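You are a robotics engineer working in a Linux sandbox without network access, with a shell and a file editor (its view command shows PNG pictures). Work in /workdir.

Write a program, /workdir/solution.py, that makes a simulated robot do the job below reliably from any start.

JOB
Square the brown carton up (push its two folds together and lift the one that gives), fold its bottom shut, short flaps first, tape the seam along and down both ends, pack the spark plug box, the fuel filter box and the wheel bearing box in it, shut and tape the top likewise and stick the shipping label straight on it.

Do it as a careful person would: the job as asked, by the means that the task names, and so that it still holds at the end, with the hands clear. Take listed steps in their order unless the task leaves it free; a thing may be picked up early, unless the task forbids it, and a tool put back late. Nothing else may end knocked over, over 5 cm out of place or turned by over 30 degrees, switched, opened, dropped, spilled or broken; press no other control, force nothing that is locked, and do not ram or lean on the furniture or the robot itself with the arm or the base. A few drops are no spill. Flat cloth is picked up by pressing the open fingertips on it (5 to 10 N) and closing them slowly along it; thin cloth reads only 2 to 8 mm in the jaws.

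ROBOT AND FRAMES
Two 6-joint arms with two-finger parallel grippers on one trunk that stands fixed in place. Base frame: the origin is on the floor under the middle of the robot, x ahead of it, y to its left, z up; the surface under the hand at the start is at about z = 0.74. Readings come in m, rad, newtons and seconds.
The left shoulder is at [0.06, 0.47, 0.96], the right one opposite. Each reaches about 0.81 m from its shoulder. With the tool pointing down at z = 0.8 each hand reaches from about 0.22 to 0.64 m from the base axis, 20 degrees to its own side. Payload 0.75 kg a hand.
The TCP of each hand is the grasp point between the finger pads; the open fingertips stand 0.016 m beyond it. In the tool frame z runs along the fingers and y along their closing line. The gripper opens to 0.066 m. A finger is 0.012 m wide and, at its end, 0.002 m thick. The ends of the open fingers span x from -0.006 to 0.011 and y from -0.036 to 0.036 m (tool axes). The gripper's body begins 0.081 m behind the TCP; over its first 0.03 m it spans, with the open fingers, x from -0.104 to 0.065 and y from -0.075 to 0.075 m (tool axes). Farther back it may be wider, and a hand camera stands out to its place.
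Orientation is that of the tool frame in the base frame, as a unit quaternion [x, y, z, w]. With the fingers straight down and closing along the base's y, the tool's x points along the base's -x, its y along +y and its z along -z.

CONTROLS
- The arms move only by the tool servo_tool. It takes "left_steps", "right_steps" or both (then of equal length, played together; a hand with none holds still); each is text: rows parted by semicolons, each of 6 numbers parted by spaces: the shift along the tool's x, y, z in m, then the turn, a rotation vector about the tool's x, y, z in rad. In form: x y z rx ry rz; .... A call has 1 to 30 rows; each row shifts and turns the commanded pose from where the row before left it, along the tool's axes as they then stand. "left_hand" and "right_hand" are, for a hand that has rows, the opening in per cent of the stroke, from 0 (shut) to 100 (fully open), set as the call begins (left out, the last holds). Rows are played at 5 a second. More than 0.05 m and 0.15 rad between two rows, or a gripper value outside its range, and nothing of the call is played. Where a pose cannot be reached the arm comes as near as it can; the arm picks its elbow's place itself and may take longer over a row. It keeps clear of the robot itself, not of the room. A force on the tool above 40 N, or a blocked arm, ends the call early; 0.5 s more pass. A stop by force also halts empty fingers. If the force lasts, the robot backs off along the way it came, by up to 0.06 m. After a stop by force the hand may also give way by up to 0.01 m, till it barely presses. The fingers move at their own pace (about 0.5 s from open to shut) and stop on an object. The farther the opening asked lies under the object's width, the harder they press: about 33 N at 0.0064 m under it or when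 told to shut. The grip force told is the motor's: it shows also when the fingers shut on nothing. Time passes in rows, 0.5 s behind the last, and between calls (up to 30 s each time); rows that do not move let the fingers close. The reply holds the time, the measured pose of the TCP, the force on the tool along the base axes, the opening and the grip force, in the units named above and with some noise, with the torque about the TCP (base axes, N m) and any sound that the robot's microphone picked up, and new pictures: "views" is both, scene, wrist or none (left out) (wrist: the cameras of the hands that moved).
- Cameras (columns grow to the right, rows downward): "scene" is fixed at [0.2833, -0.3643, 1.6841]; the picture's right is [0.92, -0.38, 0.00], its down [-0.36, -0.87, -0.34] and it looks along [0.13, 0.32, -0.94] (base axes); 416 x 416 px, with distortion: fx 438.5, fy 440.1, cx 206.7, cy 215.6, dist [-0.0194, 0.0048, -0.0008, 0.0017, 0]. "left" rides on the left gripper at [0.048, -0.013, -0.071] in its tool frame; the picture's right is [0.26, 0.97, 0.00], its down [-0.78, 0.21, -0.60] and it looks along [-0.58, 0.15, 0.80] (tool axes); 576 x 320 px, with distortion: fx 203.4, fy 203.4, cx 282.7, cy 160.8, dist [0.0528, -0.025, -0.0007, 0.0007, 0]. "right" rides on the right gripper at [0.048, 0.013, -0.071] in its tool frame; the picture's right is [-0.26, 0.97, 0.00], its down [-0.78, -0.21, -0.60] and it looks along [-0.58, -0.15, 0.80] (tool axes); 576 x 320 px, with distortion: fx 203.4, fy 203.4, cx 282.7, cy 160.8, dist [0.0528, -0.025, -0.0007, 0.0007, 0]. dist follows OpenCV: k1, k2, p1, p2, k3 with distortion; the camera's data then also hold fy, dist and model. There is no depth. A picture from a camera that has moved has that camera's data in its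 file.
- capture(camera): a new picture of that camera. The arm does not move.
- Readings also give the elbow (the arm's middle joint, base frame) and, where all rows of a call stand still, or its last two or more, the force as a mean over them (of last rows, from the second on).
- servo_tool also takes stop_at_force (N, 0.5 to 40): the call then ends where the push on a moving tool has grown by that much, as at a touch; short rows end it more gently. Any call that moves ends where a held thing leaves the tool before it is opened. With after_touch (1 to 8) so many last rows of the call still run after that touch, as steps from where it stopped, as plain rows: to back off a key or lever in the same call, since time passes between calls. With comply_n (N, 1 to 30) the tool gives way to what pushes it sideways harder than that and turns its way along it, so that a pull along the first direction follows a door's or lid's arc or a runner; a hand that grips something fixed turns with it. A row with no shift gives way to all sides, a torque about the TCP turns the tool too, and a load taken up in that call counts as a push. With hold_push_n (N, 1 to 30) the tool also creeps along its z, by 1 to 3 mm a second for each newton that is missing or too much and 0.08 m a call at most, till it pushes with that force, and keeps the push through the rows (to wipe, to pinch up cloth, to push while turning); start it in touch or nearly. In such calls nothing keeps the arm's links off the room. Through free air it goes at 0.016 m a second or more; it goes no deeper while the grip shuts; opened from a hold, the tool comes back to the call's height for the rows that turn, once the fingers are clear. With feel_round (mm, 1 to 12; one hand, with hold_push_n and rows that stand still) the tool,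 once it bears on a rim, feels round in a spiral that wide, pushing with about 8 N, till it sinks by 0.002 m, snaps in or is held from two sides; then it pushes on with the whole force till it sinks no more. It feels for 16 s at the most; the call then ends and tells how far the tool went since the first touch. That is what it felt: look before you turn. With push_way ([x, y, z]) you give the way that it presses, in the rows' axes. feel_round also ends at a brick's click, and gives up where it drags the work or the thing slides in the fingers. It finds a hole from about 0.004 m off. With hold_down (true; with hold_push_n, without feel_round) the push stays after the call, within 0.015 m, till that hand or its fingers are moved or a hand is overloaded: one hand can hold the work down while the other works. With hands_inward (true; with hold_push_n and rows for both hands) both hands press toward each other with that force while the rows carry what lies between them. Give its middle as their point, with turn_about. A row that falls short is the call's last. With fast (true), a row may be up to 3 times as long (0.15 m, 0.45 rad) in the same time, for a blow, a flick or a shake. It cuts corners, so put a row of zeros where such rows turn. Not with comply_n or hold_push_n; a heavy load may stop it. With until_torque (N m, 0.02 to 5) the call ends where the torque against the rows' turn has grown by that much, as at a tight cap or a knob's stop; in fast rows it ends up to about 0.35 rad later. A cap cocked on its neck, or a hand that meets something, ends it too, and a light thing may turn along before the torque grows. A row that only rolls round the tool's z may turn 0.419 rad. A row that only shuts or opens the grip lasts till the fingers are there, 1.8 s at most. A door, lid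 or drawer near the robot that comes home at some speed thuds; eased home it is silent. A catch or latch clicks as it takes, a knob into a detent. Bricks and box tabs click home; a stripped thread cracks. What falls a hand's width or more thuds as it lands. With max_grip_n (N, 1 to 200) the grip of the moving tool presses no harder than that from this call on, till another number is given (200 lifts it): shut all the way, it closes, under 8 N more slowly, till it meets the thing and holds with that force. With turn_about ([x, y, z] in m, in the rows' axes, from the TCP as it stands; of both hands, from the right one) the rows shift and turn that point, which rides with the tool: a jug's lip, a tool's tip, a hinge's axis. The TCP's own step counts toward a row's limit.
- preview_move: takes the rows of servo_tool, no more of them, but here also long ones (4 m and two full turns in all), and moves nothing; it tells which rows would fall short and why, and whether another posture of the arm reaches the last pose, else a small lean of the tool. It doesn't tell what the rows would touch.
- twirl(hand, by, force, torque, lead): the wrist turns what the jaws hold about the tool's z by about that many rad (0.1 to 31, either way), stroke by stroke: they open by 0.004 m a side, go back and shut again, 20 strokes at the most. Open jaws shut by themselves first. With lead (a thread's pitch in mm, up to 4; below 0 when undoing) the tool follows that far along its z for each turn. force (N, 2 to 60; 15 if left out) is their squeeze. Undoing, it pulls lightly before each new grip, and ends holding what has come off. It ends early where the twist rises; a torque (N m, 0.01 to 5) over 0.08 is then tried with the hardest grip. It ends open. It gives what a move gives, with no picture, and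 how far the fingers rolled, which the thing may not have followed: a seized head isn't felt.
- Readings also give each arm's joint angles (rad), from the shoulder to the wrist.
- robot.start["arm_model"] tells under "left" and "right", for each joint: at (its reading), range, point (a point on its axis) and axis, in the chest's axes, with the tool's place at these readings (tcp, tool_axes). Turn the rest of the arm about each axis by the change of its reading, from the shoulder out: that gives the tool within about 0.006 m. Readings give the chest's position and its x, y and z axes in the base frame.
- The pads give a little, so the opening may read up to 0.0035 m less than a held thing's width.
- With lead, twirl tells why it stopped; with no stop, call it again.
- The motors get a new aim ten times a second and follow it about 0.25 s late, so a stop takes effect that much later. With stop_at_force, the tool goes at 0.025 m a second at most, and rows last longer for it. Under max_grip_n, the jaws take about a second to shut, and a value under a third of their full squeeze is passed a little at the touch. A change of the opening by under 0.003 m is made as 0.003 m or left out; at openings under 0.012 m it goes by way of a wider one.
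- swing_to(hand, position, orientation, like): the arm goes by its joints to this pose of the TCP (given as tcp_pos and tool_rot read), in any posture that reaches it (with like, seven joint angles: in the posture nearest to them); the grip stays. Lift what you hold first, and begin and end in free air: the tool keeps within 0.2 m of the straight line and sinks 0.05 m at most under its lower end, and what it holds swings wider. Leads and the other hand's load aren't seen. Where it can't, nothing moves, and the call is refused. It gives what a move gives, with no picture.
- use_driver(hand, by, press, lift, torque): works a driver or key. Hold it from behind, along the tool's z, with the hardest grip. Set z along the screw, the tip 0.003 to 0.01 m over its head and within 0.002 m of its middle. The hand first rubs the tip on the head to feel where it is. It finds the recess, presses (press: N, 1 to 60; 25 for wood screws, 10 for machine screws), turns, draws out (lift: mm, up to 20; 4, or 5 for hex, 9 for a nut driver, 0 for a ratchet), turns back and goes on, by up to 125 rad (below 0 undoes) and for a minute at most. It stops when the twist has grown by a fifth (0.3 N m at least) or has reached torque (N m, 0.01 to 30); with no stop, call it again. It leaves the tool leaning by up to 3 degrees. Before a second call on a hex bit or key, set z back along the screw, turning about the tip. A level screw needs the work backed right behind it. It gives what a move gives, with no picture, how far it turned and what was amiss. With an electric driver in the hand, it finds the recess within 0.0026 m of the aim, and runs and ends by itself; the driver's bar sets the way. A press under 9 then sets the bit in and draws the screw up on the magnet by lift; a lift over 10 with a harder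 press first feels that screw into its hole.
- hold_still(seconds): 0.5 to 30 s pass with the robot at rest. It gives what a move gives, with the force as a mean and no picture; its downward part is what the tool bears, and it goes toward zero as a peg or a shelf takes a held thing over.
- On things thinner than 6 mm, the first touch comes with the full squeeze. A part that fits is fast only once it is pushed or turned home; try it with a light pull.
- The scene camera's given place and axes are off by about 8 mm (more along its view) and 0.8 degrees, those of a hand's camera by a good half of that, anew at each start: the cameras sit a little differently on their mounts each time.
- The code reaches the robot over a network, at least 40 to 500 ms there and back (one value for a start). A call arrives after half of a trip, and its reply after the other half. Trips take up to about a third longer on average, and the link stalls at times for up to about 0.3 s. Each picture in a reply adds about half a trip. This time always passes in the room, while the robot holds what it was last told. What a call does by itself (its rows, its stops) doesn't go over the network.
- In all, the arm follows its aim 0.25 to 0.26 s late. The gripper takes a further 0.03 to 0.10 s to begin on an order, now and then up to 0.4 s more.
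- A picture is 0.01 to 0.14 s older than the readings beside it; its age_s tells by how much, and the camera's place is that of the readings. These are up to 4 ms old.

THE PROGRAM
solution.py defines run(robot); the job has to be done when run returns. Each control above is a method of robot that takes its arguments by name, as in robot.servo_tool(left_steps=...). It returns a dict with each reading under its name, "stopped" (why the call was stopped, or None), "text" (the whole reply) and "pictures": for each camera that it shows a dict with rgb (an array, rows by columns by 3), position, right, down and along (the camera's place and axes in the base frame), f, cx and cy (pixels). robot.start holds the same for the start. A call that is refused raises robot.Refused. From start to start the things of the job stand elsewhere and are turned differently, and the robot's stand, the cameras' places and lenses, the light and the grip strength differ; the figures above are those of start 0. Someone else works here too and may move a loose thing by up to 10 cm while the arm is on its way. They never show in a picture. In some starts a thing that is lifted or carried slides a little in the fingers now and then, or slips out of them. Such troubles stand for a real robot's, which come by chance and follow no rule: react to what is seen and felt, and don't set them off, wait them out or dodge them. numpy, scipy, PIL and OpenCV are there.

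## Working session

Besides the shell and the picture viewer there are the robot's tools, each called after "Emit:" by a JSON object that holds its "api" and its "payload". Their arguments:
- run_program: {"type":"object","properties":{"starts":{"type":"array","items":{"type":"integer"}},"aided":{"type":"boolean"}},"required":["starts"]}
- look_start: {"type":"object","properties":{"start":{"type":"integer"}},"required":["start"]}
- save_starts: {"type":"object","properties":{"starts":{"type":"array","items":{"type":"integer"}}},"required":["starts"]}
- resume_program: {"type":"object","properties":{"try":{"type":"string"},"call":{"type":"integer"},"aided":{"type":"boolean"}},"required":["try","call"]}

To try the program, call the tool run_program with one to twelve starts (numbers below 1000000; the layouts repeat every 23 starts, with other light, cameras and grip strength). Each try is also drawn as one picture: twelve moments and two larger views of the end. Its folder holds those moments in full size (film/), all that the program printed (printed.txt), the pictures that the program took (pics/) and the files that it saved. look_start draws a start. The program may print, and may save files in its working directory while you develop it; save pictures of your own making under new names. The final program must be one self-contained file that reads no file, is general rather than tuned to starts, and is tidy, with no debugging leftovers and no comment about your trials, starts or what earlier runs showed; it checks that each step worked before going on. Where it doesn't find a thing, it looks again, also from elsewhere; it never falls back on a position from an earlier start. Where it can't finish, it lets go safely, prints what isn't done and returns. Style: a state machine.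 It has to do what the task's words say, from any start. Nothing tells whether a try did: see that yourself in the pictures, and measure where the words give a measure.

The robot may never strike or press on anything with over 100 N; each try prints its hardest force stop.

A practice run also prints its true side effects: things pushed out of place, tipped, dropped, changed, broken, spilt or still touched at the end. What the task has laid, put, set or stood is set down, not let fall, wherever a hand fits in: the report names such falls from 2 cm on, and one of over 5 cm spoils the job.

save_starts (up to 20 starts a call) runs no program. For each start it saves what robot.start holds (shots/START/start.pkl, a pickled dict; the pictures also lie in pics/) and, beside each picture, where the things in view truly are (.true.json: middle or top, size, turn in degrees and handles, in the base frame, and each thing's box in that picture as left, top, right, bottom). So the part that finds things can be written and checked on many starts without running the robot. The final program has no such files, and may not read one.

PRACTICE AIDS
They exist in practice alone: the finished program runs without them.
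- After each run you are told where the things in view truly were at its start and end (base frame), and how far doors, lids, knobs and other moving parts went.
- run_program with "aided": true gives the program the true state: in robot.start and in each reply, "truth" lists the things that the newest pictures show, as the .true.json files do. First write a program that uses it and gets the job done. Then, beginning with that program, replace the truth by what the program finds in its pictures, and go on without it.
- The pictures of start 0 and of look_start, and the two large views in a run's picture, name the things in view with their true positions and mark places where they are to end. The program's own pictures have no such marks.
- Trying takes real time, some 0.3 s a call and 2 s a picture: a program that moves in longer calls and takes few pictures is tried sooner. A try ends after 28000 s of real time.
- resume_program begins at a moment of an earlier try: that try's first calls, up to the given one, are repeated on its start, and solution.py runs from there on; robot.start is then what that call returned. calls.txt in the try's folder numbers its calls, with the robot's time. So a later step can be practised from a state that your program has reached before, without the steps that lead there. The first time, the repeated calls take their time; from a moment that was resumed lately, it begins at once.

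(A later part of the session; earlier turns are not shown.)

```bash
cd /workdir; cat src/p8_job.py src/p9_machine.py
```

```text
# ---------------------------------------------------------------- taping

GUN_VIA = gun_over(flat(0.52, 0.34, 20 * DEG), 0, 0.92, -35)   # where the gun hangs between its board and the carton
WALL, TOP, LEG = END + SHEET + ROLLER, LID + ROLLER, 0.01      # the roller's middle on an end, on top, at the tape's ends


class Taper(Folder):
    """The states that use the tape gun. The right hand holds the long flaps down meanwhile."""

    gun = gun_place = None

    def fetch_gun(self):
        """Takes the gun by its handle and rolls it up on the rim of its roll, where the fingers can bear it."""
        gun, left = self.gun, self.left
        self.find(gun, [left], swing=math.pi)
        self.approach(gun, lambda: {left: grasping(gun.pose).back(0.07)}, -1, left_hand=70)
        self.move({left: grasping(gun.pose)}, speed=0.05)
        self.settle(left)
        self.grip(left, 0)
        self.pause(0.5)
        if not 0.016 < left.width < 0.028:
            raise Trouble("the handle of the tape gun is not in the fingers")
        place = self.gun_place = gun.pose
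        self.take(left, gun, left.pose.inv() @ place)
        self.gauge(left, (0.004, 0.002, 0.004, 0.03, 0.002, 0.01))
        gun.hold = (about(0.01 * Z, ry(-4.5 * DEG)) @ GUN_GRIP.inv()).shifted(gun.hold @ GUN_GRIP.p)
        self.move({left: [rolled(place, angle, -0.003 * cos(angle)) @ GUN_GRIP for angle in range(15, 86, 10)]},
                  speed=0.06, spin=0.4, push={left: 1.5 * Z})
        left.load, left.probe = (GUN_MASS, gun.hold @ GUN_CENTRE), gun.hold.p
        self.move({left: rolled(place, 85, 0.1) @ gun.hold.inv()}, speed=0.06, push={left: 0 * Z})
        return "tape"

    def roll(self, *stations, speed=0.035):
        """Leads the roller through stations: place along the seam, height, lean, and push forward and upward."""
        self.follow([self.left], lambda _, *station: taping(self.gun.hold, self.carton.pose, *station), stations,
                    speed=speed, spin=0.35)
        self.expect([self.left], 0.016, "the roller has left its way")

    def tape(self):
        """Lays one strip up the near end, along the seam and down the far end, and cuts it."""
        K, left, right = self.carton.pose, self.left, self.right
        way = (GUN_VIA, gun_over(flat(0.36, 0.2, 25 * DEG), 0, K.p[2] + 0.14, -35), gun_over(K, -0.14, 0.12, -38))
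        self.move({left: [pose @ self.gun.hold.inv() for pose in way]})
        self.gauge(left, (0.002, 0.001, 0.0007, 0.02, 0.15, 0.02))
        left.probe = self.gun.hold.p
        self.roll((-WALL - 0.009, LEG + 0.02, -40), speed=0.06)
        self.settle(left)
        self.heard = []
        self.roll((-WALL, LEG, -40), speed=0.015)
        for push in (5, 7, 9):
            self.roll(*[(-WALL, LEG, -40, push)] * 3)
            if "rip" in self.heard:
                break
        else:
            raise Trouble("the tape did not stick to the near end")
        self.roll((-WALL, LEG + 0.005, -40, push, 1), (-WALL, 0.05, -40, push, 1))
        self.roll((-WALL, 0.062, -38, 2, 1), (-0.123, 0.074, -30, 0.5, 1), (-0.102, 0.072, -12, 1.5, 0), speed=0.025)
        self.roll((-0.102, TOP, -8, 1.5, -1), (-0.1, TOP, -8, 1.5, -5), (-0.097, TOP, -8, 1.5, -10), speed=0.01)
        self.roll((-0.085, TOP, -8, 1, -10))
        self.press({right: 0 * Z})
        self.move({right: [right.target.back(0.05).shifted(0.02 * Z), holding_side(K).back(0.04)]})
        self.move({right: holding_side(K)}, speed=0.04)
        self.press({right: -20 * Z})
        self.roll((0, TOP, -8, 1, -10), (0.06, TOP, 0, 1, -9), (0.104, TOP, 20, 1, -6))
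        self.roll((0.125, 0.064, 25, 1, 0), (0.1335, 0.052, 35, 0, -1), (0.1335, 0.044, 55, 0, -1), (0.13, 0.038, 72, 0, -0.5),
                  (WALL, 0.038, 72), (WALL, 0.038, 72, -7.5, 0), speed=0.02)
        self.roll((WALL, 0.033, 72, -7.5, -1), (WALL, LEG, 72, -7.5, -1), speed=0.02)
        for lean in range(50, 13, -6):
            self.roll((WALL, LEG, lean, -3, -0.5))
            if "snap" in self.heard:
                break
        self.roll((WALL + 0.025, LEG + 0.003, lean + 5))
        self.roll((0.17, 0.09, 35), speed=0.1)
        return "return_gun"

    def return_gun(self):
        """Lays the gun down where it lay, and takes the right hand off the carton."""
        gun, left, right = self.gun, self.left, self.right
        tool = gun.hold.inv()
        self.move({left: [pose @ tool for pose in (GUN_VIA, rolled(self.gun_place, 85, 0.1), rolled(self.gun_place, 85, 0.015))]})
        self.settle(left)
        self.move({left: rolled(self.gun_place, 85) @ tool}, speed=0.03)
        left.load = (0.4 * GUN_MASS, left.load[1])
        self.move({left: [rolled(self.gun_place, angle) @ tool for angle in (75, 60, 45, 30, 20, 10)]}, speed=0.06, spin=0.4)
        self.leave(left, self.gun_place)
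        self.grip(left, 0.046)
        self.move({left: left.target.back(0.1)}, speed=0.08)
        self.press({right: 0 * Z})
        self.move({right: right.target.back(0.04).shifted(0.03 * Z)})
        return "check_seam"

    def check_seam(self):
        self.carton.spread = STANDING_SPREAD[:7]
        self.find(self.carton, self.both)
        return "lay_down" if self.end == "bottom" else "fetch_label"


# ---------------------------------------------------------------- packing and labelling

FLOOR = -0.0448
# Size and colours of each box; its place in the carton; the lean of the fingers, and how far along the box they grip.
SPARES = {"spark plug box": ((0.088, 0.026, 0.026), (RED, WHITE, UNCLEAR), (0.024, 0.014), 10, -0.01),
          "fuel filter box": ((0.07, 0.036, 0.034), (GREEN, WHITE, UNCLEAR, MAT), (0.02, -0.026), 10, -0.004),
          "wheel bearing box": ((0.048, 0.048, 0.024), (BLUE, WHITE, UNCLEAR), (-0.046, 0), 0, 0.008)}
LABEL_Y = -0.03
PEELING = ((-0.052, 0.008), (-0.08, 0.025), (-0.13, 0.06), (-0.16, 0.1))       # along and above the feeder
LAYING = ((-0.024, 0.054), (-0.033, 0.04), (-0.039, 0.025), (-0.042, 0.01))    # along and above the carton's top


class Job(Taper):
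    """The state machine."""

    label = feeder = nip = None

    def take_stock(self):
        """Calibrates the arms and cameras, and finds everything on the table."""
        (blank, gun_board, spares), views, _ = survey(self)
        self.blank, self.gun, self.label = make_flat_carton(blank.place), make_gun(), make_label()
        self.boxes = [make_box(name, *spare[:2]) for name, spare in SPARES.items()]
        leaflet = make_leaflet()
        boards = [block("board", flat(*slab.place, TABLE), (*slab.size, 0.006)) for slab in (gun_board, spares)]
        self.spares_board = boards[1]
        self.things += [*boards, self.blank, block("tub", flat(0.7, -0.62, 0, TABLE), (0.5, 0.4, 0.11))]
        wanted = [(leaflet, (0.68, 0), 0.12, 0.1), (self.gun, gun_board.place, 0.2, math.pi)]
        wanted += [(thing, spares.place, 0.2, math.pi / 2) for thing in (self.label, *self.boxes)]
        for thing, near, reach, swing in wanted:
            thing.pose.p[:2] = near[:2]
            showing = [view for view in views if view.shows(view.project(thing.pose.p + 0.03 * Z))[0]]
            if not self.spot(thing, showing, reach, swing):
                self.find(thing, [self.left if near[1] > 0 else self.right], reach, swing)
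            self.things.append(thing)
        label = self.label
        if (label.pose.p[:2] - spares.place[:2]) @ label.pose.R[:2, 0] < 0:
            label.pose = label.pose @ Pose(R=rz(math.pi))
        self.feeder = block("feeder", label.pose @ Pose((0.026, 0, -0.0755)), (0.118, 0.12, 0.075))
        self.things.append(self.feeder)
        return "make_room"

    def best_pinch(self, box):
        """The tool's pose in the frame of a box that leaves the hand most room to pick it up."""
        (length, width, height), _, _, lean, along = SPARES[box.name]
        right, solids = self.right, self.obstacles(box, self.table)

        def worth(pinch):
            poses = [(box.pose @ pinch).shifted(up * Z) for up in (0, 0.03, 0.07)]
            room = min(right.room(pose, 1) for pose in poses)
            if room < 0.1:
                return -1.0
            postures = [right.ik(pose, 1) for pose in poses]
            gap = min(self.clearance(right, postures, solids, width + 0.02).min(), 0.012)
            return gap + 0.004 * min(room, 0.4) - 0.001 * abs(postures[0][5])

        headings = range(0, 360, 90 if length == width else 180)
        return max((pinching(Pose(), height, heading, lean, along) for heading in headings), key=worth)

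    def holds(self, box):
        return abs(self.right.width - SPARES[box.name][0][1]) < 0.006

    def fetch_box(self):
        box, right = self.boxes[0], self.right
        (_, width, height), _, _, lean, along = SPARES[box.name]
        self.find(box, [right], swing=math.pi / 2)
        self.approach(box, lambda: {right: (box.pose @ self.best_pinch(box)).shifted(0.045 * Z)}, 1,
                      right_hand=min(100, 100 * (width + 0.02) / STROKE))
        self.move({right: box.pose @ self.best_pinch(box)}, speed=0.05)
        self.settle(right)
        self.grip(right, 0, 12)
        self.pause(0.7)
        if not self.holds(box):
            raise Trouble(f"the {box.name} is not in the fingers")
        self.take(right, box, pinching(Pose(), height, 0, lean, along).inv())
        self.move({right: right.target.shifted(0.04 * Z)}, speed=0.05)
        return "pack"

    def pack(self):
        """Sets the box in the fingers down on the carton's floor."""
        box, right, carton = self.boxes[0], self.right, self.carton
        (_, _, height), _, (x, y), lean, along = SPARES[box.name]
        pinch = pinching(Pose(), height, 0, lean, along)

        def over():
            return carton.pose @ Pose((x / 2 - 0.02, y / 2 - 0.01, 0.11 + height / 2)) @ pinch

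        self.approach(carton, lambda: {right: over()}, 1, watch=[self.left])
        self.gauge(right, (0.006, 0.001, 0.004, 0.02, 0.15, 0.02))
        spot = carton.pose @ Pose((x, y, FLOOR + height / 2 + 0.002))
        lowest = (spot @ pinch @ box.hold @ box.cloud)[:, 2].min()
        down = (spot @ pinch).shifted((spot.p[2] - height / 2 - lowest) * Z)
        self.move({right: [down.shifted(up * Z) for up in (0.09, 0.02)]}, speed=0.07)
        self.settle(right)
        self.move({right: down}, speed=0.03)
        if not self.holds(box):
            raise Lost(f"the {box.name} has left the fingers")
        self.leave(right, spot)
        self.grip(right, right.width + 0.009, 12)
        self.move({right: [down.shifted(0.09 * Z), over()]}, speed=0.08)
        self.boxes.pop(0)
        if not self.fit(carton, self.views(*self.both)):
            self.find(carton, self.both)
        return "place"

    def best_nip(self):
        """The turn of the fingers that leaves the hand room both at the feeder and over the carton."""
        right, solids = self.right, self.obstacles(self.label, self.feeder, self.carton)

        def worth(yaw):
            poses = [nipping(self.label.pose, yaw, *station) for station in PEELING]
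            poses += [nipping(self.carton.pose, yaw, x, LID + z, LABEL_Y) for x, z in LAYING]
            room = min(right.room(pose, -1) for pose in poses)
            if room < 0.05:
                return -1.0
            gap = self.clearance(right, [right.ik(pose, -1) for pose in poses], solids, 0.03).min()
            return min(gap, 0.02) + 0.05 * min(room, 0.2) - 0.00005 * abs(yaw)

        return max(range(-70, 71, 10), key=worth)

    def fetch_label(self):
        """Nips the end of the label that stands out from the feeder, and peels it off."""
        label, right = self.label, self.right
        self.find(label, [right])
        yaw = self.nip = self.best_nip()
        self.approach(label, lambda: {right: nipping(label.pose, yaw, -0.085, 0.004)}, -1, right_hand=40, max_grip_n=200)
        self.move({right: [nipping(label.pose, yaw, x, 0) for x in (-0.07, -0.043 - 0.004 * abs(sin(yaw)))]}, speed=0.04)
        self.settle(right, within=0.001)
        self.grip(right, 0)
        self.pause(0.7)
        self.move({right: [nipping(label.pose, yaw, *station) for station in PEELING]}, speed=0.03)
        self.things.remove(label)
        return "stick_label"

    def stick_label(self):
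        """Lowers the label onto the top, free end first, and dabs it down with the left hand."""
        K, left, right = self.carton.pose, self.left, self.right

        def dab(x, y, up=0.0):
            return K @ resting(vec(x, LABEL_Y + y, LID + 0.0005 + up), slant(-90, 35))

        self.move({right: [nipping(K, self.nip, -0.09, LID + 0.12, LABEL_Y - 0.05), nipping(K, self.nip, -0.024, LID + 0.07, LABEL_Y)]})
        self.settle(right)
        self.move({right: [nipping(K, self.nip, x, LID + z, LABEL_Y) for x, z in LAYING]}, speed=0.025)
        self.travel({left: left.posture(dab(0.02, 0, 0.05), 1)}, left_hand=55)
        self.anchor(left)
        self.move({left: dab(0.02, 0, 0.012)})
        self.move({left: dab(0.02, 0)}, speed=0.02)
        self.press({left: -8 * Z})
        self.grip(right, 0.008)
        self.move({right: nipping(K, self.nip, -0.062, LID + 0.008, LABEL_Y)}, speed=0.02)
        self.move({right: nipping(K, self.nip, -0.1, LID + 0.04, LABEL_Y)}, speed=0.04)
        self.travel({right: REST})
        for x, y in ((-0.03, 0), (-0.03, 0.024), (-0.03, -0.024), (0.03, -0.024), (0.03, 0.024)):
            self.press({left: 0 * Z}, 2)
            self.move({left: [left.target.shifted(0.015 * Z), dab(x, y, 0.015)]}, speed=0.06)
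            self.move({left: dab(x, y)}, speed=0.025)
            self.press({left: -8 * Z})
        self.press({left: 0 * Z}, 2)
        self.move({left: left.target.shifted(0.05 * Z)})
        self.label.pose = K @ Pose((0, LABEL_Y, LID + 0.0005))
        self.find(self.label, self.both)
        return "finish"

    def finish(self):
        self.travel({arm: REST for arm in self.both})


# ---------------------------------------------------------------- the machine

class Machine(Job):
    """Runs the states, and decides where to go on when one of them fails."""

    TRIES = 3

    def __init__(self, robot):
        super().__init__(robot)
        self.state = "take_stock"
        self.failures = Counter()

    def step(self):
        self.attempt = self.failures[self.state, self.end]
        try:
            self.state = getattr(self, self.state)()
        except Trouble as trouble:
            self.recover(trouble)

    def recover(self, trouble):
        self.state = None

    def work(self):
        while self.state:
            self.step()


def run(robot):
    Machine(robot).work()
```

```bash
cd /workdir; cat src/p7_carton.py src/p6_grips.py
```

```text
# ---------------------------------------------------------------- squaring, turning and folding the carton

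LANE = flat(0.43, 0.025, 0, TABLE)                # where the carton is opened and tumbled
WORK = {"bottom": flat(0.375, 0.035, 34 * DEG, TABLE), "packing": flat(0.345, 0.022, 25 * DEG, TABLE),
        "top": flat(0.418, 0.06, 42.5 * DEG, TABLE)}
STANDING_SPREAD = (0.02, 0.02, 0, 0, 0, 0.1, 0.02, 0.2, 0.2, 0.2, 0.2)
LYING_SPREAD = (0.02, 0.02, 0.003, 0.08, 0, 0.1, 0.08)

# Stations of forks_on_folds. The tube is opened well past square, as it springs back, and then rolled onto an end wall.
OPENING = np.array([(8, 0, -0.035, 12, 2, 21, 0), (14, 0, -0.035, 13, 3, 16, 0), (22, 0, -0.035, 15, 4, 10, 0),
                    (30, 0, -0.035, 17, 6, 7, 0), (45, 4, -0.044, 22, 8, 4, 0), (60, 11, -0.052, 27, 8, 3, 0),
                    (90, 22, -0.09, 36, 8, 3, 0), (115, 35, -0.11, 44, 12, 3, 0), (130, 41, -0.12, 50, 16, 3, 0),
                    (140, 45, -0.13, 54, 20, 3, 0), (134, 55, -0.1, 48, 24, 4, 0.004),
                    (124, 63, -0.06, 42, 28, 4, 0.006), (112, 70, -0.015, 36, 33, 3, 0.008),
                    (100, 78, 0.03, 30, 38, 2, 0.008), (88, 85, 0.068, 28, 42, 1, 0.008)])
FORK_TRIES = ((12, 1, 22), (9, 6, 25), (15, 6, 25))   # tilts of the left and right fingers, and push
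SQUEEZE, LIFT = 14.0, 0.015
SPLAY = {"bottom": (45, 22), "top": (115, 63)}    # how far the long flaps are bent outward, and where they stay


class Folder(Cell):
    """The states that work on the carton itself. Each returns the name of the next."""

    blank = carton = spares_board = None
    boxes = ()                                    # those that are not yet packed
    end = "bottom"
    attempt = 0                                   # how often the present state has failed

    shorts_down = False

    def flaps(self, *which):
        return self.carton.shape[list(which)] / DEG

    @property
    def splayed(self):
        return self.flaps(LEFT, RIGHT).max() < 14 - SPLAY[self.end][1]

    @property
    def bench(self):
        """Where the carton has to stand for what comes next."""
        return WORK["packing" if self.end == "top" and (self.boxes or self.splayed) else self.end]

    def astray(self, leeway):
        shift, swing = self.footing().gap(self.bench)
        return max(shift / 0.01, swing / (2.5 * DEG)) > leeway

    def fork_room(self, place):
        """How much room the hands have at the folds of a flat carton that lies at the place."""
        gaps = []
        for arm, tilt, spared in zip(self.both, FORK_TRIES[0], (None, self.spares_board)):
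            poses = [fork(arm.side, place, arm.side * 0.19, 0, tilt)[0], forks_on_folds(arm.side, place, *OPENING[4])[0]]
            if min(arm.room(pose, 1) for pose in poses) < 0.15:
                return -1.0
            solids = self.obstacles(self.blank, self.table, spared)
            gaps += [self.clearance(arm, [arm.ik(pose, 1) for pose in poses], solids, STROKE).min()]
        return min(gaps)

    def best_place(self):
        """The place near by that leaves most room at the folds, and that the flat carton can be slid to."""
        now, outline = self.blank.pose, lattice((-0.126, -0.185, 0.003), (0.126, 0.185, 0.003))
        solids = self.obstacles(self.blank, self.table)

        def gaps(place):
            return np.array([solid.distance((place @ outline) * (1, 1, 0) + solid.frame.p[2] * Z).min() for solid in solids])

        def worth(place):
            shift, swing = now.gap(place)
            return min(self.fork_room(place), 0.012) - 0.03 * shift - 0.004 * swing - 0.02 * abs(place.p[0] - 0.45)

        allowed = np.minimum(gaps(now) - 0.001, 0.003)
        places = [flat(x, y, yaw * DEG, TABLE) for x in (0.42, 0.45, 0.48)
                  for y in now.p[1] + np.arange(-0.06, 0.061, 0.006) for yaw in range(-20, 21, 5)]
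        for place in sorted(places, key=worth, reverse=True):
            if all((gaps(now.toward(place, t)) > allowed).all() for t in (0.25, 0.5, 0.75, 1)):
                return place
        return now

    def make_room(self):
        """Slides the flat carton along the table if the fingers cannot get behind both of its folds."""
        blank, hands = self.blank, self.both
        if self.fork_room(blank.pose) > 0.003:
            return "square"
        self.approach(blank, lambda: {arm: dragging(arm.side, blank.pose, 0.05)[0] for arm in hands}, 1,
                      left_hand=100, right_hand=100)
        start, goal = blank.pose, self.best_place()
        self.follow(hands, dragging, [(start, 0.01)], speed=0.08)
        self.follow(hands, dragging, [(start,)], speed=0.02)
        self.press({arm: -9 * Z for arm in hands})
        beyond = start.toward(goal, 1.2)
        self.press({arm: dragging(arm.side, start, 0, 9, beyond)[1] for arm in hands}, 2)
        self.follow(hands, dragging, [(start.toward(goal, t), 0, 9, beyond) for t in (0.25, 0.5, 0.75, 1)], speed=0.02, spin=0.2)
        self.expect(hands, 0.02, "the flat carton does not slide")
        self.press({arm: 0 * Z for arm in hands})
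        self.follow(hands, dragging, [(goal, 0.05)], speed=0.08)
        blank.pose = goal
        self.find(blank, hands)
        return "make_room"

    def square(self):
        """Pushes the two folds together, lifts the right one, and leaves the opened tube on an end wall."""
        blank, hands = self.blank, self.both
        left_tilt, right_tilt, push = FORK_TRIES[self.attempt % len(FORK_TRIES)]

        def beside(side, out, left_up, right_up, force=0.0, down=0.0):
            if side > 0:
                return fork(1, blank.pose, out, left_up, left_tilt, force, down)
            return fork(-1, blank.pose, -out, right_up, right_tilt, force)

        self.approach(blank, lambda: {arm: beside(arm.side, 0.193, 0.05, 0.05)[0] for arm in hands}, 1,
                      left_hand=100, right_hand=100)
        if self.fork_room(blank.pose) < 0:
            return "make_room"
        tips = beside(-1, 0.191, 0, 0.002)[0] @ finger_points(STROKE)
        low = 0.002 if self.spares_board.solids[0].distance(tips).min() > 0.002 else 0.007
        self.follow(hands, beside, [(0.193, 0.016, 0.016)], speed=0.08)
        self.settle(*hands)
        self.follow(hands, beside, [(0.191, 0, low)], speed=0.03)
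        self.press({self.left: -7 * Z}, 3)
        self.follow(hands, beside, [(0.1835, -0.0015, low, 0, 4)], speed=0.02)
        self.press({arm: beside(arm.side, 0.1835, 0, low, push, 9)[1] for arm in hands})
        self.expect(hands, 0.009, "the fingers slid over a fold of the flat carton")
        self.follow(hands, beside, [(0.1835, -0.0015, 0.016, push, 9)], speed=0.01)
        self.expect(hands, 0.009, "the fold was not lifted")
        start, stations = blank.pose, np.column_stack([OPENING, np.interp(range(len(OPENING)), (4, 8), (0, 1))])
        for first, last in ((0, 3), (3, 5), (5, 9), (9, 14)):
            fine = np.vstack([np.linspace(stations[i], stations[i + 1], 3, endpoint=False) for i in range(first, last)]
                             + [stations[last]])
            self.follow(hands, forks_on_folds, [(start.toward(LANE, s[-1]), *s[:-1]) for s in fine],
                        speed=0.04 if last < 6 else 0.06)
            self.expect(hands, 0.012, "the carton did not open between the hands")
        self.move({self.left: [self.left.target.shifted(d) for d in (0.03 * Y, vec(0, 0.09, 0.03))],
                   self.right: [self.right.target.shifted(d) for d in (vec(0, -0.02, 0.01), vec(0, -0.06, 0.15))]}, speed=0.08)
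        self.carton = make_tube(LANE @ Pose((OPENING[-1, 2] - 0.01) * Y))
        self.carton.spread = LYING_SPREAD
        self.things[self.things.index(blank)] = self.carton
        self.find(self.carton, hands)
        return "stand_up"

    def footing(self):
        """Where the carton is on the table; for a lying one that leans, where it will be once it is squared."""
        K = self.carton.pose
        middle = K.p - 0.75 * END * K.R[2, 0] * K.R[:, 0]
        return flat(*middle[:2], math.atan2(-K.R[0, 1], K.R[1, 1]), TABLE)

    def carry(self, pitch, stops, lean):
        """Takes the carton between the hands as it lies at the pitch, and tips and turns it through the stops.

        Each stop is a place and a pitch. The lean turns the fingers about the line between the hands.
        """
        carton, hands = self.carton, self.both
        above = 0.032 * (self.end == "top")
        eaves = 0.05 * (self.end == "top" and self.splayed)
        wide = 0.03 + eaves + END * abs(math.sin(carton.shape[0])) * (pitch != 0)

        def holding(side, place, pitch, lift=0.0, force=0.0, out=0.0):
            return palm(side, carton.stood(place, pitch).shifted(lift * Z) @ Pose(above * Z), lean, force, out)

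        self.approach(carton, lambda: {arm: holding(arm.side, self.footing(), pitch, 0.015, out=wide)[0] for arm in hands},
                      -1, left_hand=100, right_hand=0)
        start = (self.footing(), pitch)
        carton.shape[0] = 0
        self.follow(hands, holding, [(*start, 0, 0, wide - 0.015), start], speed=0.03)
        self.press({arm: holding(arm.side, *start, 0, SQUEEZE)[1] for arm in hands})
        self.expect(hands, 0.012, "the carton is not between the hands")
        self.follow(hands, holding, [(*start, LIFT, SQUEEZE)], speed=0.04)
        for (a, first), (b, last) in zip([start, *stops], stops):
            self.follow(hands, holding, [(a.toward(b, t), first + t * (last - first), LIFT, SQUEEZE)
                                         for t in np.linspace(0.1, 1, 10)], speed=0.08, spin=0.4)
            carton.pose = carton.stood(b, last)
            self.expect(hands, 0.012, "the carton slipped from between the hands")
        self.follow(hands, holding, [(*stops[-1], -0.001, SQUEEZE)], speed=0.02)
        self.press({arm: 0 * Z for arm in hands})
        self.follow(hands, holding, [(*stops[-1], 0.002, 0, 0.012), (*stops[-1], 0.035, 0, 0.03 + 1.2 * eaves)], speed=0.04)

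    def stand_up(self):
        """Stands the lying carton up, with the end that points toward the robot on top."""
        self.carry(-90, [(LANE, -10), (self.bench, 0)], 15)
        self.carton.spread = STANDING_SPREAD
        self.find(self.carton, self.both)
        return "place"

    def place(self):
        """Sets the standing carton right if it is not square or not where the arms can work on it."""
        if self.astray(1) or abs(self.carton.shape[0]) > 4 * DEG and not self.shorts_down:
            self.carry(0, [(self.bench, 0)], 0)
            self.find(self.carton, self.both)
            return "place"
        if self.shorts_down:
            return "fold_long"
        if not self.splayed:
            return "splay"
        return "fetch_box" if self.end == "top" and self.boxes else "fold_short"

    def lay_down(self):
        """Tips the carton, whose bottom is taped, away from the robot, so that its top points toward it."""
        carton = self.carton
        self.carry(0, [(LANE, 10), (LANE, 90)], -15)
        carton.pose, carton.spread = carton.stood(LANE, 90) @ Pose(R=ry(math.pi)), LYING_SPREAD
        carton.shape = np.r_[np.zeros(5), np.full(4, 90 * DEG)]
        self.end, self.shorts_down = "top", False
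        self.find(carton, self.both)
        return "stand_up"

    def bend(self, grip, stations, speed=0.04, within=0.011):
        """Leads both hands along the arcs of two flaps."""
        self.follow(self.both, grip, [(self.carton.pose, *np.atleast_1d(station)) for station in stations], speed=speed)
        self.expect(self.both, within, "a flap does not give")

    def rise(self, height):
        self.move({arm: arm.target.shifted(height * Z) for arm in self.both})

    def splay(self):
        """Bends the long flaps outward, so that the hands have room over the opening."""
        carton, hands = self.carton, self.both
        self.approach(carton, lambda: {arm: splaying(arm.side, carton.pose, -3)[0].shifted(0.045 * Z) for arm in hands}, 1,
                      left_hand=0, right_hand=0)
        self.bend(splaying, [(-3, 0)], 0.06)
        self.settle(*hands)
        most, rest = SPLAY[self.end]
        self.bend(splaying, np.arange(5, most + 1, 10))
        self.pause(2)
        self.bend(splaying, [(angle, 0) for angle in np.linspace(most - 20, 0.5 * rest - 8, 4)], 0.06)
        self.rise(0.06)
        carton.shape[[LEFT, RIGHT]] = -rest * DEG
        self.find(carton, hands)
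        if not self.splayed:
            raise Trouble("the long flaps did not stay open")
        return "place"

    def fold_short(self):
        """Folds both short flaps deep into the carton, so that they spring back no farther than level."""
        carton, hands = self.carton, self.both
        self.approach(carton, lambda: {arm: folding_short(arm.side, carton.pose, -10)[0].shifted(0.045 * Z) for arm in hands},
                      1, left_hand=0, right_hand=0)
        self.bend(folding_short, [(-10, 0)], 0.08)
        self.settle(*hands)
        for angles in ((0, 15, 30, 45, 60), (75, 90, 105), (120, 135, 146, 156)):
            self.bend(folding_short, angles)
        self.pause(2.5)
        self.bend(folding_short, [(angle, 0) for angle in (120, 90, 55)], 0.05)
        self.rise(0.04)
        carton.shape[[NEAR, FAR]] = 88 * DEG
        self.find(carton, hands)
        if self.flaps(NEAR, FAR).min() < 76:
            raise Trouble("the short flaps did not stay down")
        self.shorts_down = True
        return "fold_long"

    def fold_long(self):
        """Folds the long flaps over the short ones and leaves the right hand on both."""
        carton, (left, right) = self.carton, self.both
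        first = self.flaps(LEFT, RIGHT).min()
        self.approach(carton, lambda: {arm: folding_long(arm.side, carton.pose, first, 0, 0.02)[0].shifted(0.06 * Z)
                                       for arm in self.both}, 1, left_hand=0, right_hand=0)
        self.bend(folding_long, [(first, 0, 0.02)], 0.1)
        self.settle(left, right)
        self.bend(folding_long, [(first, 0.3), *np.linspace(first + 8, 90, 13)], within=0.012)
        K = carton.pose
        carton.shape[1:5] = 90 * DEG
        self.move({right: straddling(K, -0.015, 0.008)}, speed=0.005, right_hand=100)
        self.move({right: [straddling(K, -0.003, 0.008), straddling(K)]}, speed=0.02)
        self.press({right: -18 * Z, left: 0 * Z})
        self.move({left: left.target.back(0.1).shifted(0.05 * Z)}, left_hand=100)
        self.expect([right], 0.009, "the long flaps are not down")
        self.find(carton, [left])
        if self.flaps(LEFT, RIGHT).min() < 80:
            raise Trouble("a long flap got away from the fingers")
        if not self.astray(1.3):
            return "fetch_gun"
        self.press({right: 0 * Z})
        self.move({right: right.target.shifted(0.08 * Z)}, speed=0.05)
        carton.shape[[LEFT, RIGHT]] = 35 * DEG
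        self.find(carton, self.both)
        return "place"


# ---------------------------------------------------------------- where the hands go; angles in degrees
# A function that takes a side (1 left, -1 right) gives the tool's pose and the force that it exerts there.

def sin(degrees):
    return math.sin(degrees * DEG)


def cos(degrees):
    return math.cos(degrees * DEG)


def slant(heading, tilt):
    """Fingers that point down and are tilted toward the heading."""
    return rz(heading * DEG) @ ry(-tilt * DEG) @ DOWN


def corner_at(point, R, x=0.004):
    """Tool pose that puts the fingertips at the point; x picks their far edge (-0.002), middle or camera edge (0.01)."""
    return Pose(point - R @ vec(x, 0, TIP), R)


def resting(point, R, normal=Z):
    """Tool pose whose fingertips rest on a surface at the point."""
    return corner_at(point + normal * (abs(normal @ R) @ (0.006, 0.001, 0)), R)


def fork(side, frame, y, z, tilt, force=0.0, down=0.0):
    """Open fingers that stand against a fold of the carton."""
    pose = corner_at(vec(0, y, max(z, 0.012 * sin(tilt))), slant(-90 * side, tilt), -0.002)
    return frame @ pose, -side * force * frame.R[:, 1] - down * Z


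def forks_on_folds(side, frame, opening, rise, crease, left_tilt, right_tilt, force, low):
    """The tube stands on a crease, is opened so far, and its long lower wall has risen so far from the table."""
    spread, lifted = 0.0025 * sin(opening / 2), opening - rise
    if side > 0:
        return fork(1, frame, crease + 0.22 * cos(rise) + spread, 0.22 * sin(rise) + 0.001 - low, left_tilt, force,
                    (3 + force / 4) * (rise < 1))
    return fork(-1, frame, crease - 0.148 * cos(lifted) - spread, max(0.15 * sin(lifted) - 0.001 - low, 0.011),
                right_tilt, force)


def dragging(side, frame, lift=0.0, force=0.0, goal=None):
    """Open fingers on top of the flat carton, which they draw toward the goal."""
    point = vec(0, side * 0.11, 0.007 + lift)
    draw = unit(goal @ point - frame @ point) if goal else np.zeros(3)
    return frame @ resting(point, slant(-90 * side, 15)), force * (0.4 * draw - Z)


def skew(side, K):
    """How far the right hand stays behind the carton's turn, to spare its reach."""
    return -0.7 * math.atan2(-K.R[0, 1], K.R[1, 1]) if side < 0 else 0.0


def palm(side, K, lean, force=0.0, out=0.0):
    """Fingertips against a long wall; they grip the card only while they point no more than a little downward."""
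    normal, above = K.R @ (side * Y), K.R @ ry(lean * DEG) @ Z
    tilt = math.asin(min(sin(25), 0.2 / max(0.01, above[2]))) / DEG
    R = rz(skew(side, K)) @ aim(-(normal * cos(tilt) + above * sin(tilt)), -above)
    return tip_at(K.p + normal * (SIDE + 0.0015 + out + 0.002 * sin(tilt)), R), -force * normal


def splaying(side, K, angle, load=1.0):
    """Shut fingers that bend a long flap outward."""
    radius, tilt = 0.058, np.interp(angle, (30, 115), (33, 18 if side > 0 else 33))
    way, normal = vec(0, side * sin(angle), cos(angle)), vec(0, -side * cos(angle), sin(angle))
    gap = SHEET + (FLAP - radius) * max(0.0, math.tan((tilt + 16 - angle) * DEG))
    point = vec(0, side * SIDE, LONG_HINGE) + radius * way + gap * normal
    return K @ corner_at(point, slant(-90 * side + skew(side, K) / DEG, tilt), 0.01), -load * 0.25 / radius * K.R @ normal


def folding_short(side, K, angle, load=1.0):
    """Shut fingers that fold a short flap inward: the left hand the far one.

    The hands lean away from each other, and are turned so that the fingers' tapered sides do not shear the carton.
    """
    radius, lean = np.interp(angle, (20, 60, 90, 146), (0.058, 0.041, 0.037, 0.04)), np.interp(angle, (0, 50, 110, 140), (0, 6, 6, 0))
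    way, normal = vec(-side * sin(angle), 0, cos(angle)), vec(side * cos(angle), 0, sin(angle))
    gap = SHEET + (FLAP - radius) * math.tan(max(0, 18 - angle) * DEG) + 0.002 * abs(cos(angle))
    point = vec(side * END, 0, SHORT_HINGE) + radius * way + gap * normal
    R = ry(side * lean * DEG) @ slant(-90 * side - 7, np.interp(angle, (20, 120), (28, 11)))
    return K @ corner_at(point, R, 0.01), -load * 0.22 / radius * K.R @ normal


def folding_long(side, K, angle, load=1.0, out=0.0):
    """Shut fingers that fold a long flap inward. At first they slide toward its hinge, which holds the carton down."""
    radius = np.interp(angle, (-65, -18, 10), (0.064, 0.059, 0.056))
    way, normal = vec(0, -side * sin(angle), cos(angle)), vec(0, side * cos(angle), sin(angle))
    R = slant(-78 - K.yaw / DEG, 45) if side > 0 else slant(57, 50)
    gap = SHEET + (FLAP - radius) * math.tan(max(0, -18 - angle) * DEG)
    point = vec(0.03, side * (SIDE + out), LONG_HINGE) + radius * way + gap * normal
    steep = max(angle, 15)
    push = vec(0, side * cos(steep), sin(steep))
    return K @ resting(point, R, push), -load * 0.25 / radius * K.R @ push


def straddling(K, y=0.0, lift=0.0):
    """The right hand's open fingers across the seam, one on each long flap; the one on the left flap may be lifted."""
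    R = slant(57, 50)
    across = unit(np.cross(R[:, 1] * np.sign(R[0, 1]), Z))
    return K @ resting(vec(0.03, y, LID + lift / 2), turn(-across * lift / STROKE) @ R)


def holding_side(K):
    """The right hand's open fingers on the right long flap, clear of the tape."""
    return K @ resting(vec(-0.02, -0.06, LID), slant(72, 50))


GUN_MASS, GUN_CENTRE = 0.38, vec(-0.115, 0.05, 0)
GUN_GRIP = tip_at(vec(-0.19, 0.033, -0.014), DOWN @ rz(math.pi))       # the tool's pose in the gun's frame
ROLLER = 0.012


def about(point, R):
    return Pose(point - R @ point, R)


def grasping(G):
    """Fingers round the handle of the gun that lies at G, a little rolled to keep the forearm off its stop."""
    return (G @ about(vec(0, 0.033, 0), rx(-10 * DEG)) @ GUN_GRIP).shifted(-0.001 * Z)


def rolled(G, angle, lift=0.0):
    """The gun that lay at G, rolled up onto the rim of its roll, and turned there to spare the wrist."""
    rim, swing = vec(-0.106, 0.113, -0.027), max(0.0, 14 * DEG - G.yaw) * np.clip((angle - 30) / 55, 0, 1)
    return (G @ about(rim, rz(swing) @ rx(-angle * DEG))).shifted(lift * Z)


def gun_over(K, x, z, lean):
    """The gun with its roller across the seam, and its handle leaning from the upright toward the far end."""
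    return K @ Pose((x, 0, z), ry(lean * DEG) @ np.column_stack([-Z, -X, Y]))


def taping(hold, K, x, z, lean, forward=0.0, up=0.0):
    """The tool's pose that puts the roller there while it exerts these forces; the wrist's roll gives under them."""
    G, force = gun_over(K, x, z, lean), K.R @ vec(forward, 0, up)
    tool = G @ hold.inv()
    twist = (np.cross(G.p - tool.p, force) + np.cross(G @ GUN_CENTRE - tool.p, 9.81 * GUN_MASS * Z)) @ tool.R[:, 2]
    return tool @ Pose(R=rz(2.5 * DEG * twist)), force


def pinching(B, height, heading, lean, along):
    """Fingers round the top of a box whose middle is at B."""
    return B @ Pose(R=rz(heading * DEG)) @ corner_at(vec(along, 0, height / 2 - 0.011), slant(0, lean))


def nipping(F, yaw, x, z, y=0.0):
    """Fingers above and below a label whose frame is F, turned by the yaw from its length."""
    return F @ tip_at(vec(x, y, z), ry(22 * DEG) @ rz(yaw * DEG) @ aim(X, Y)) @ Pose(-0.004 * X)
```

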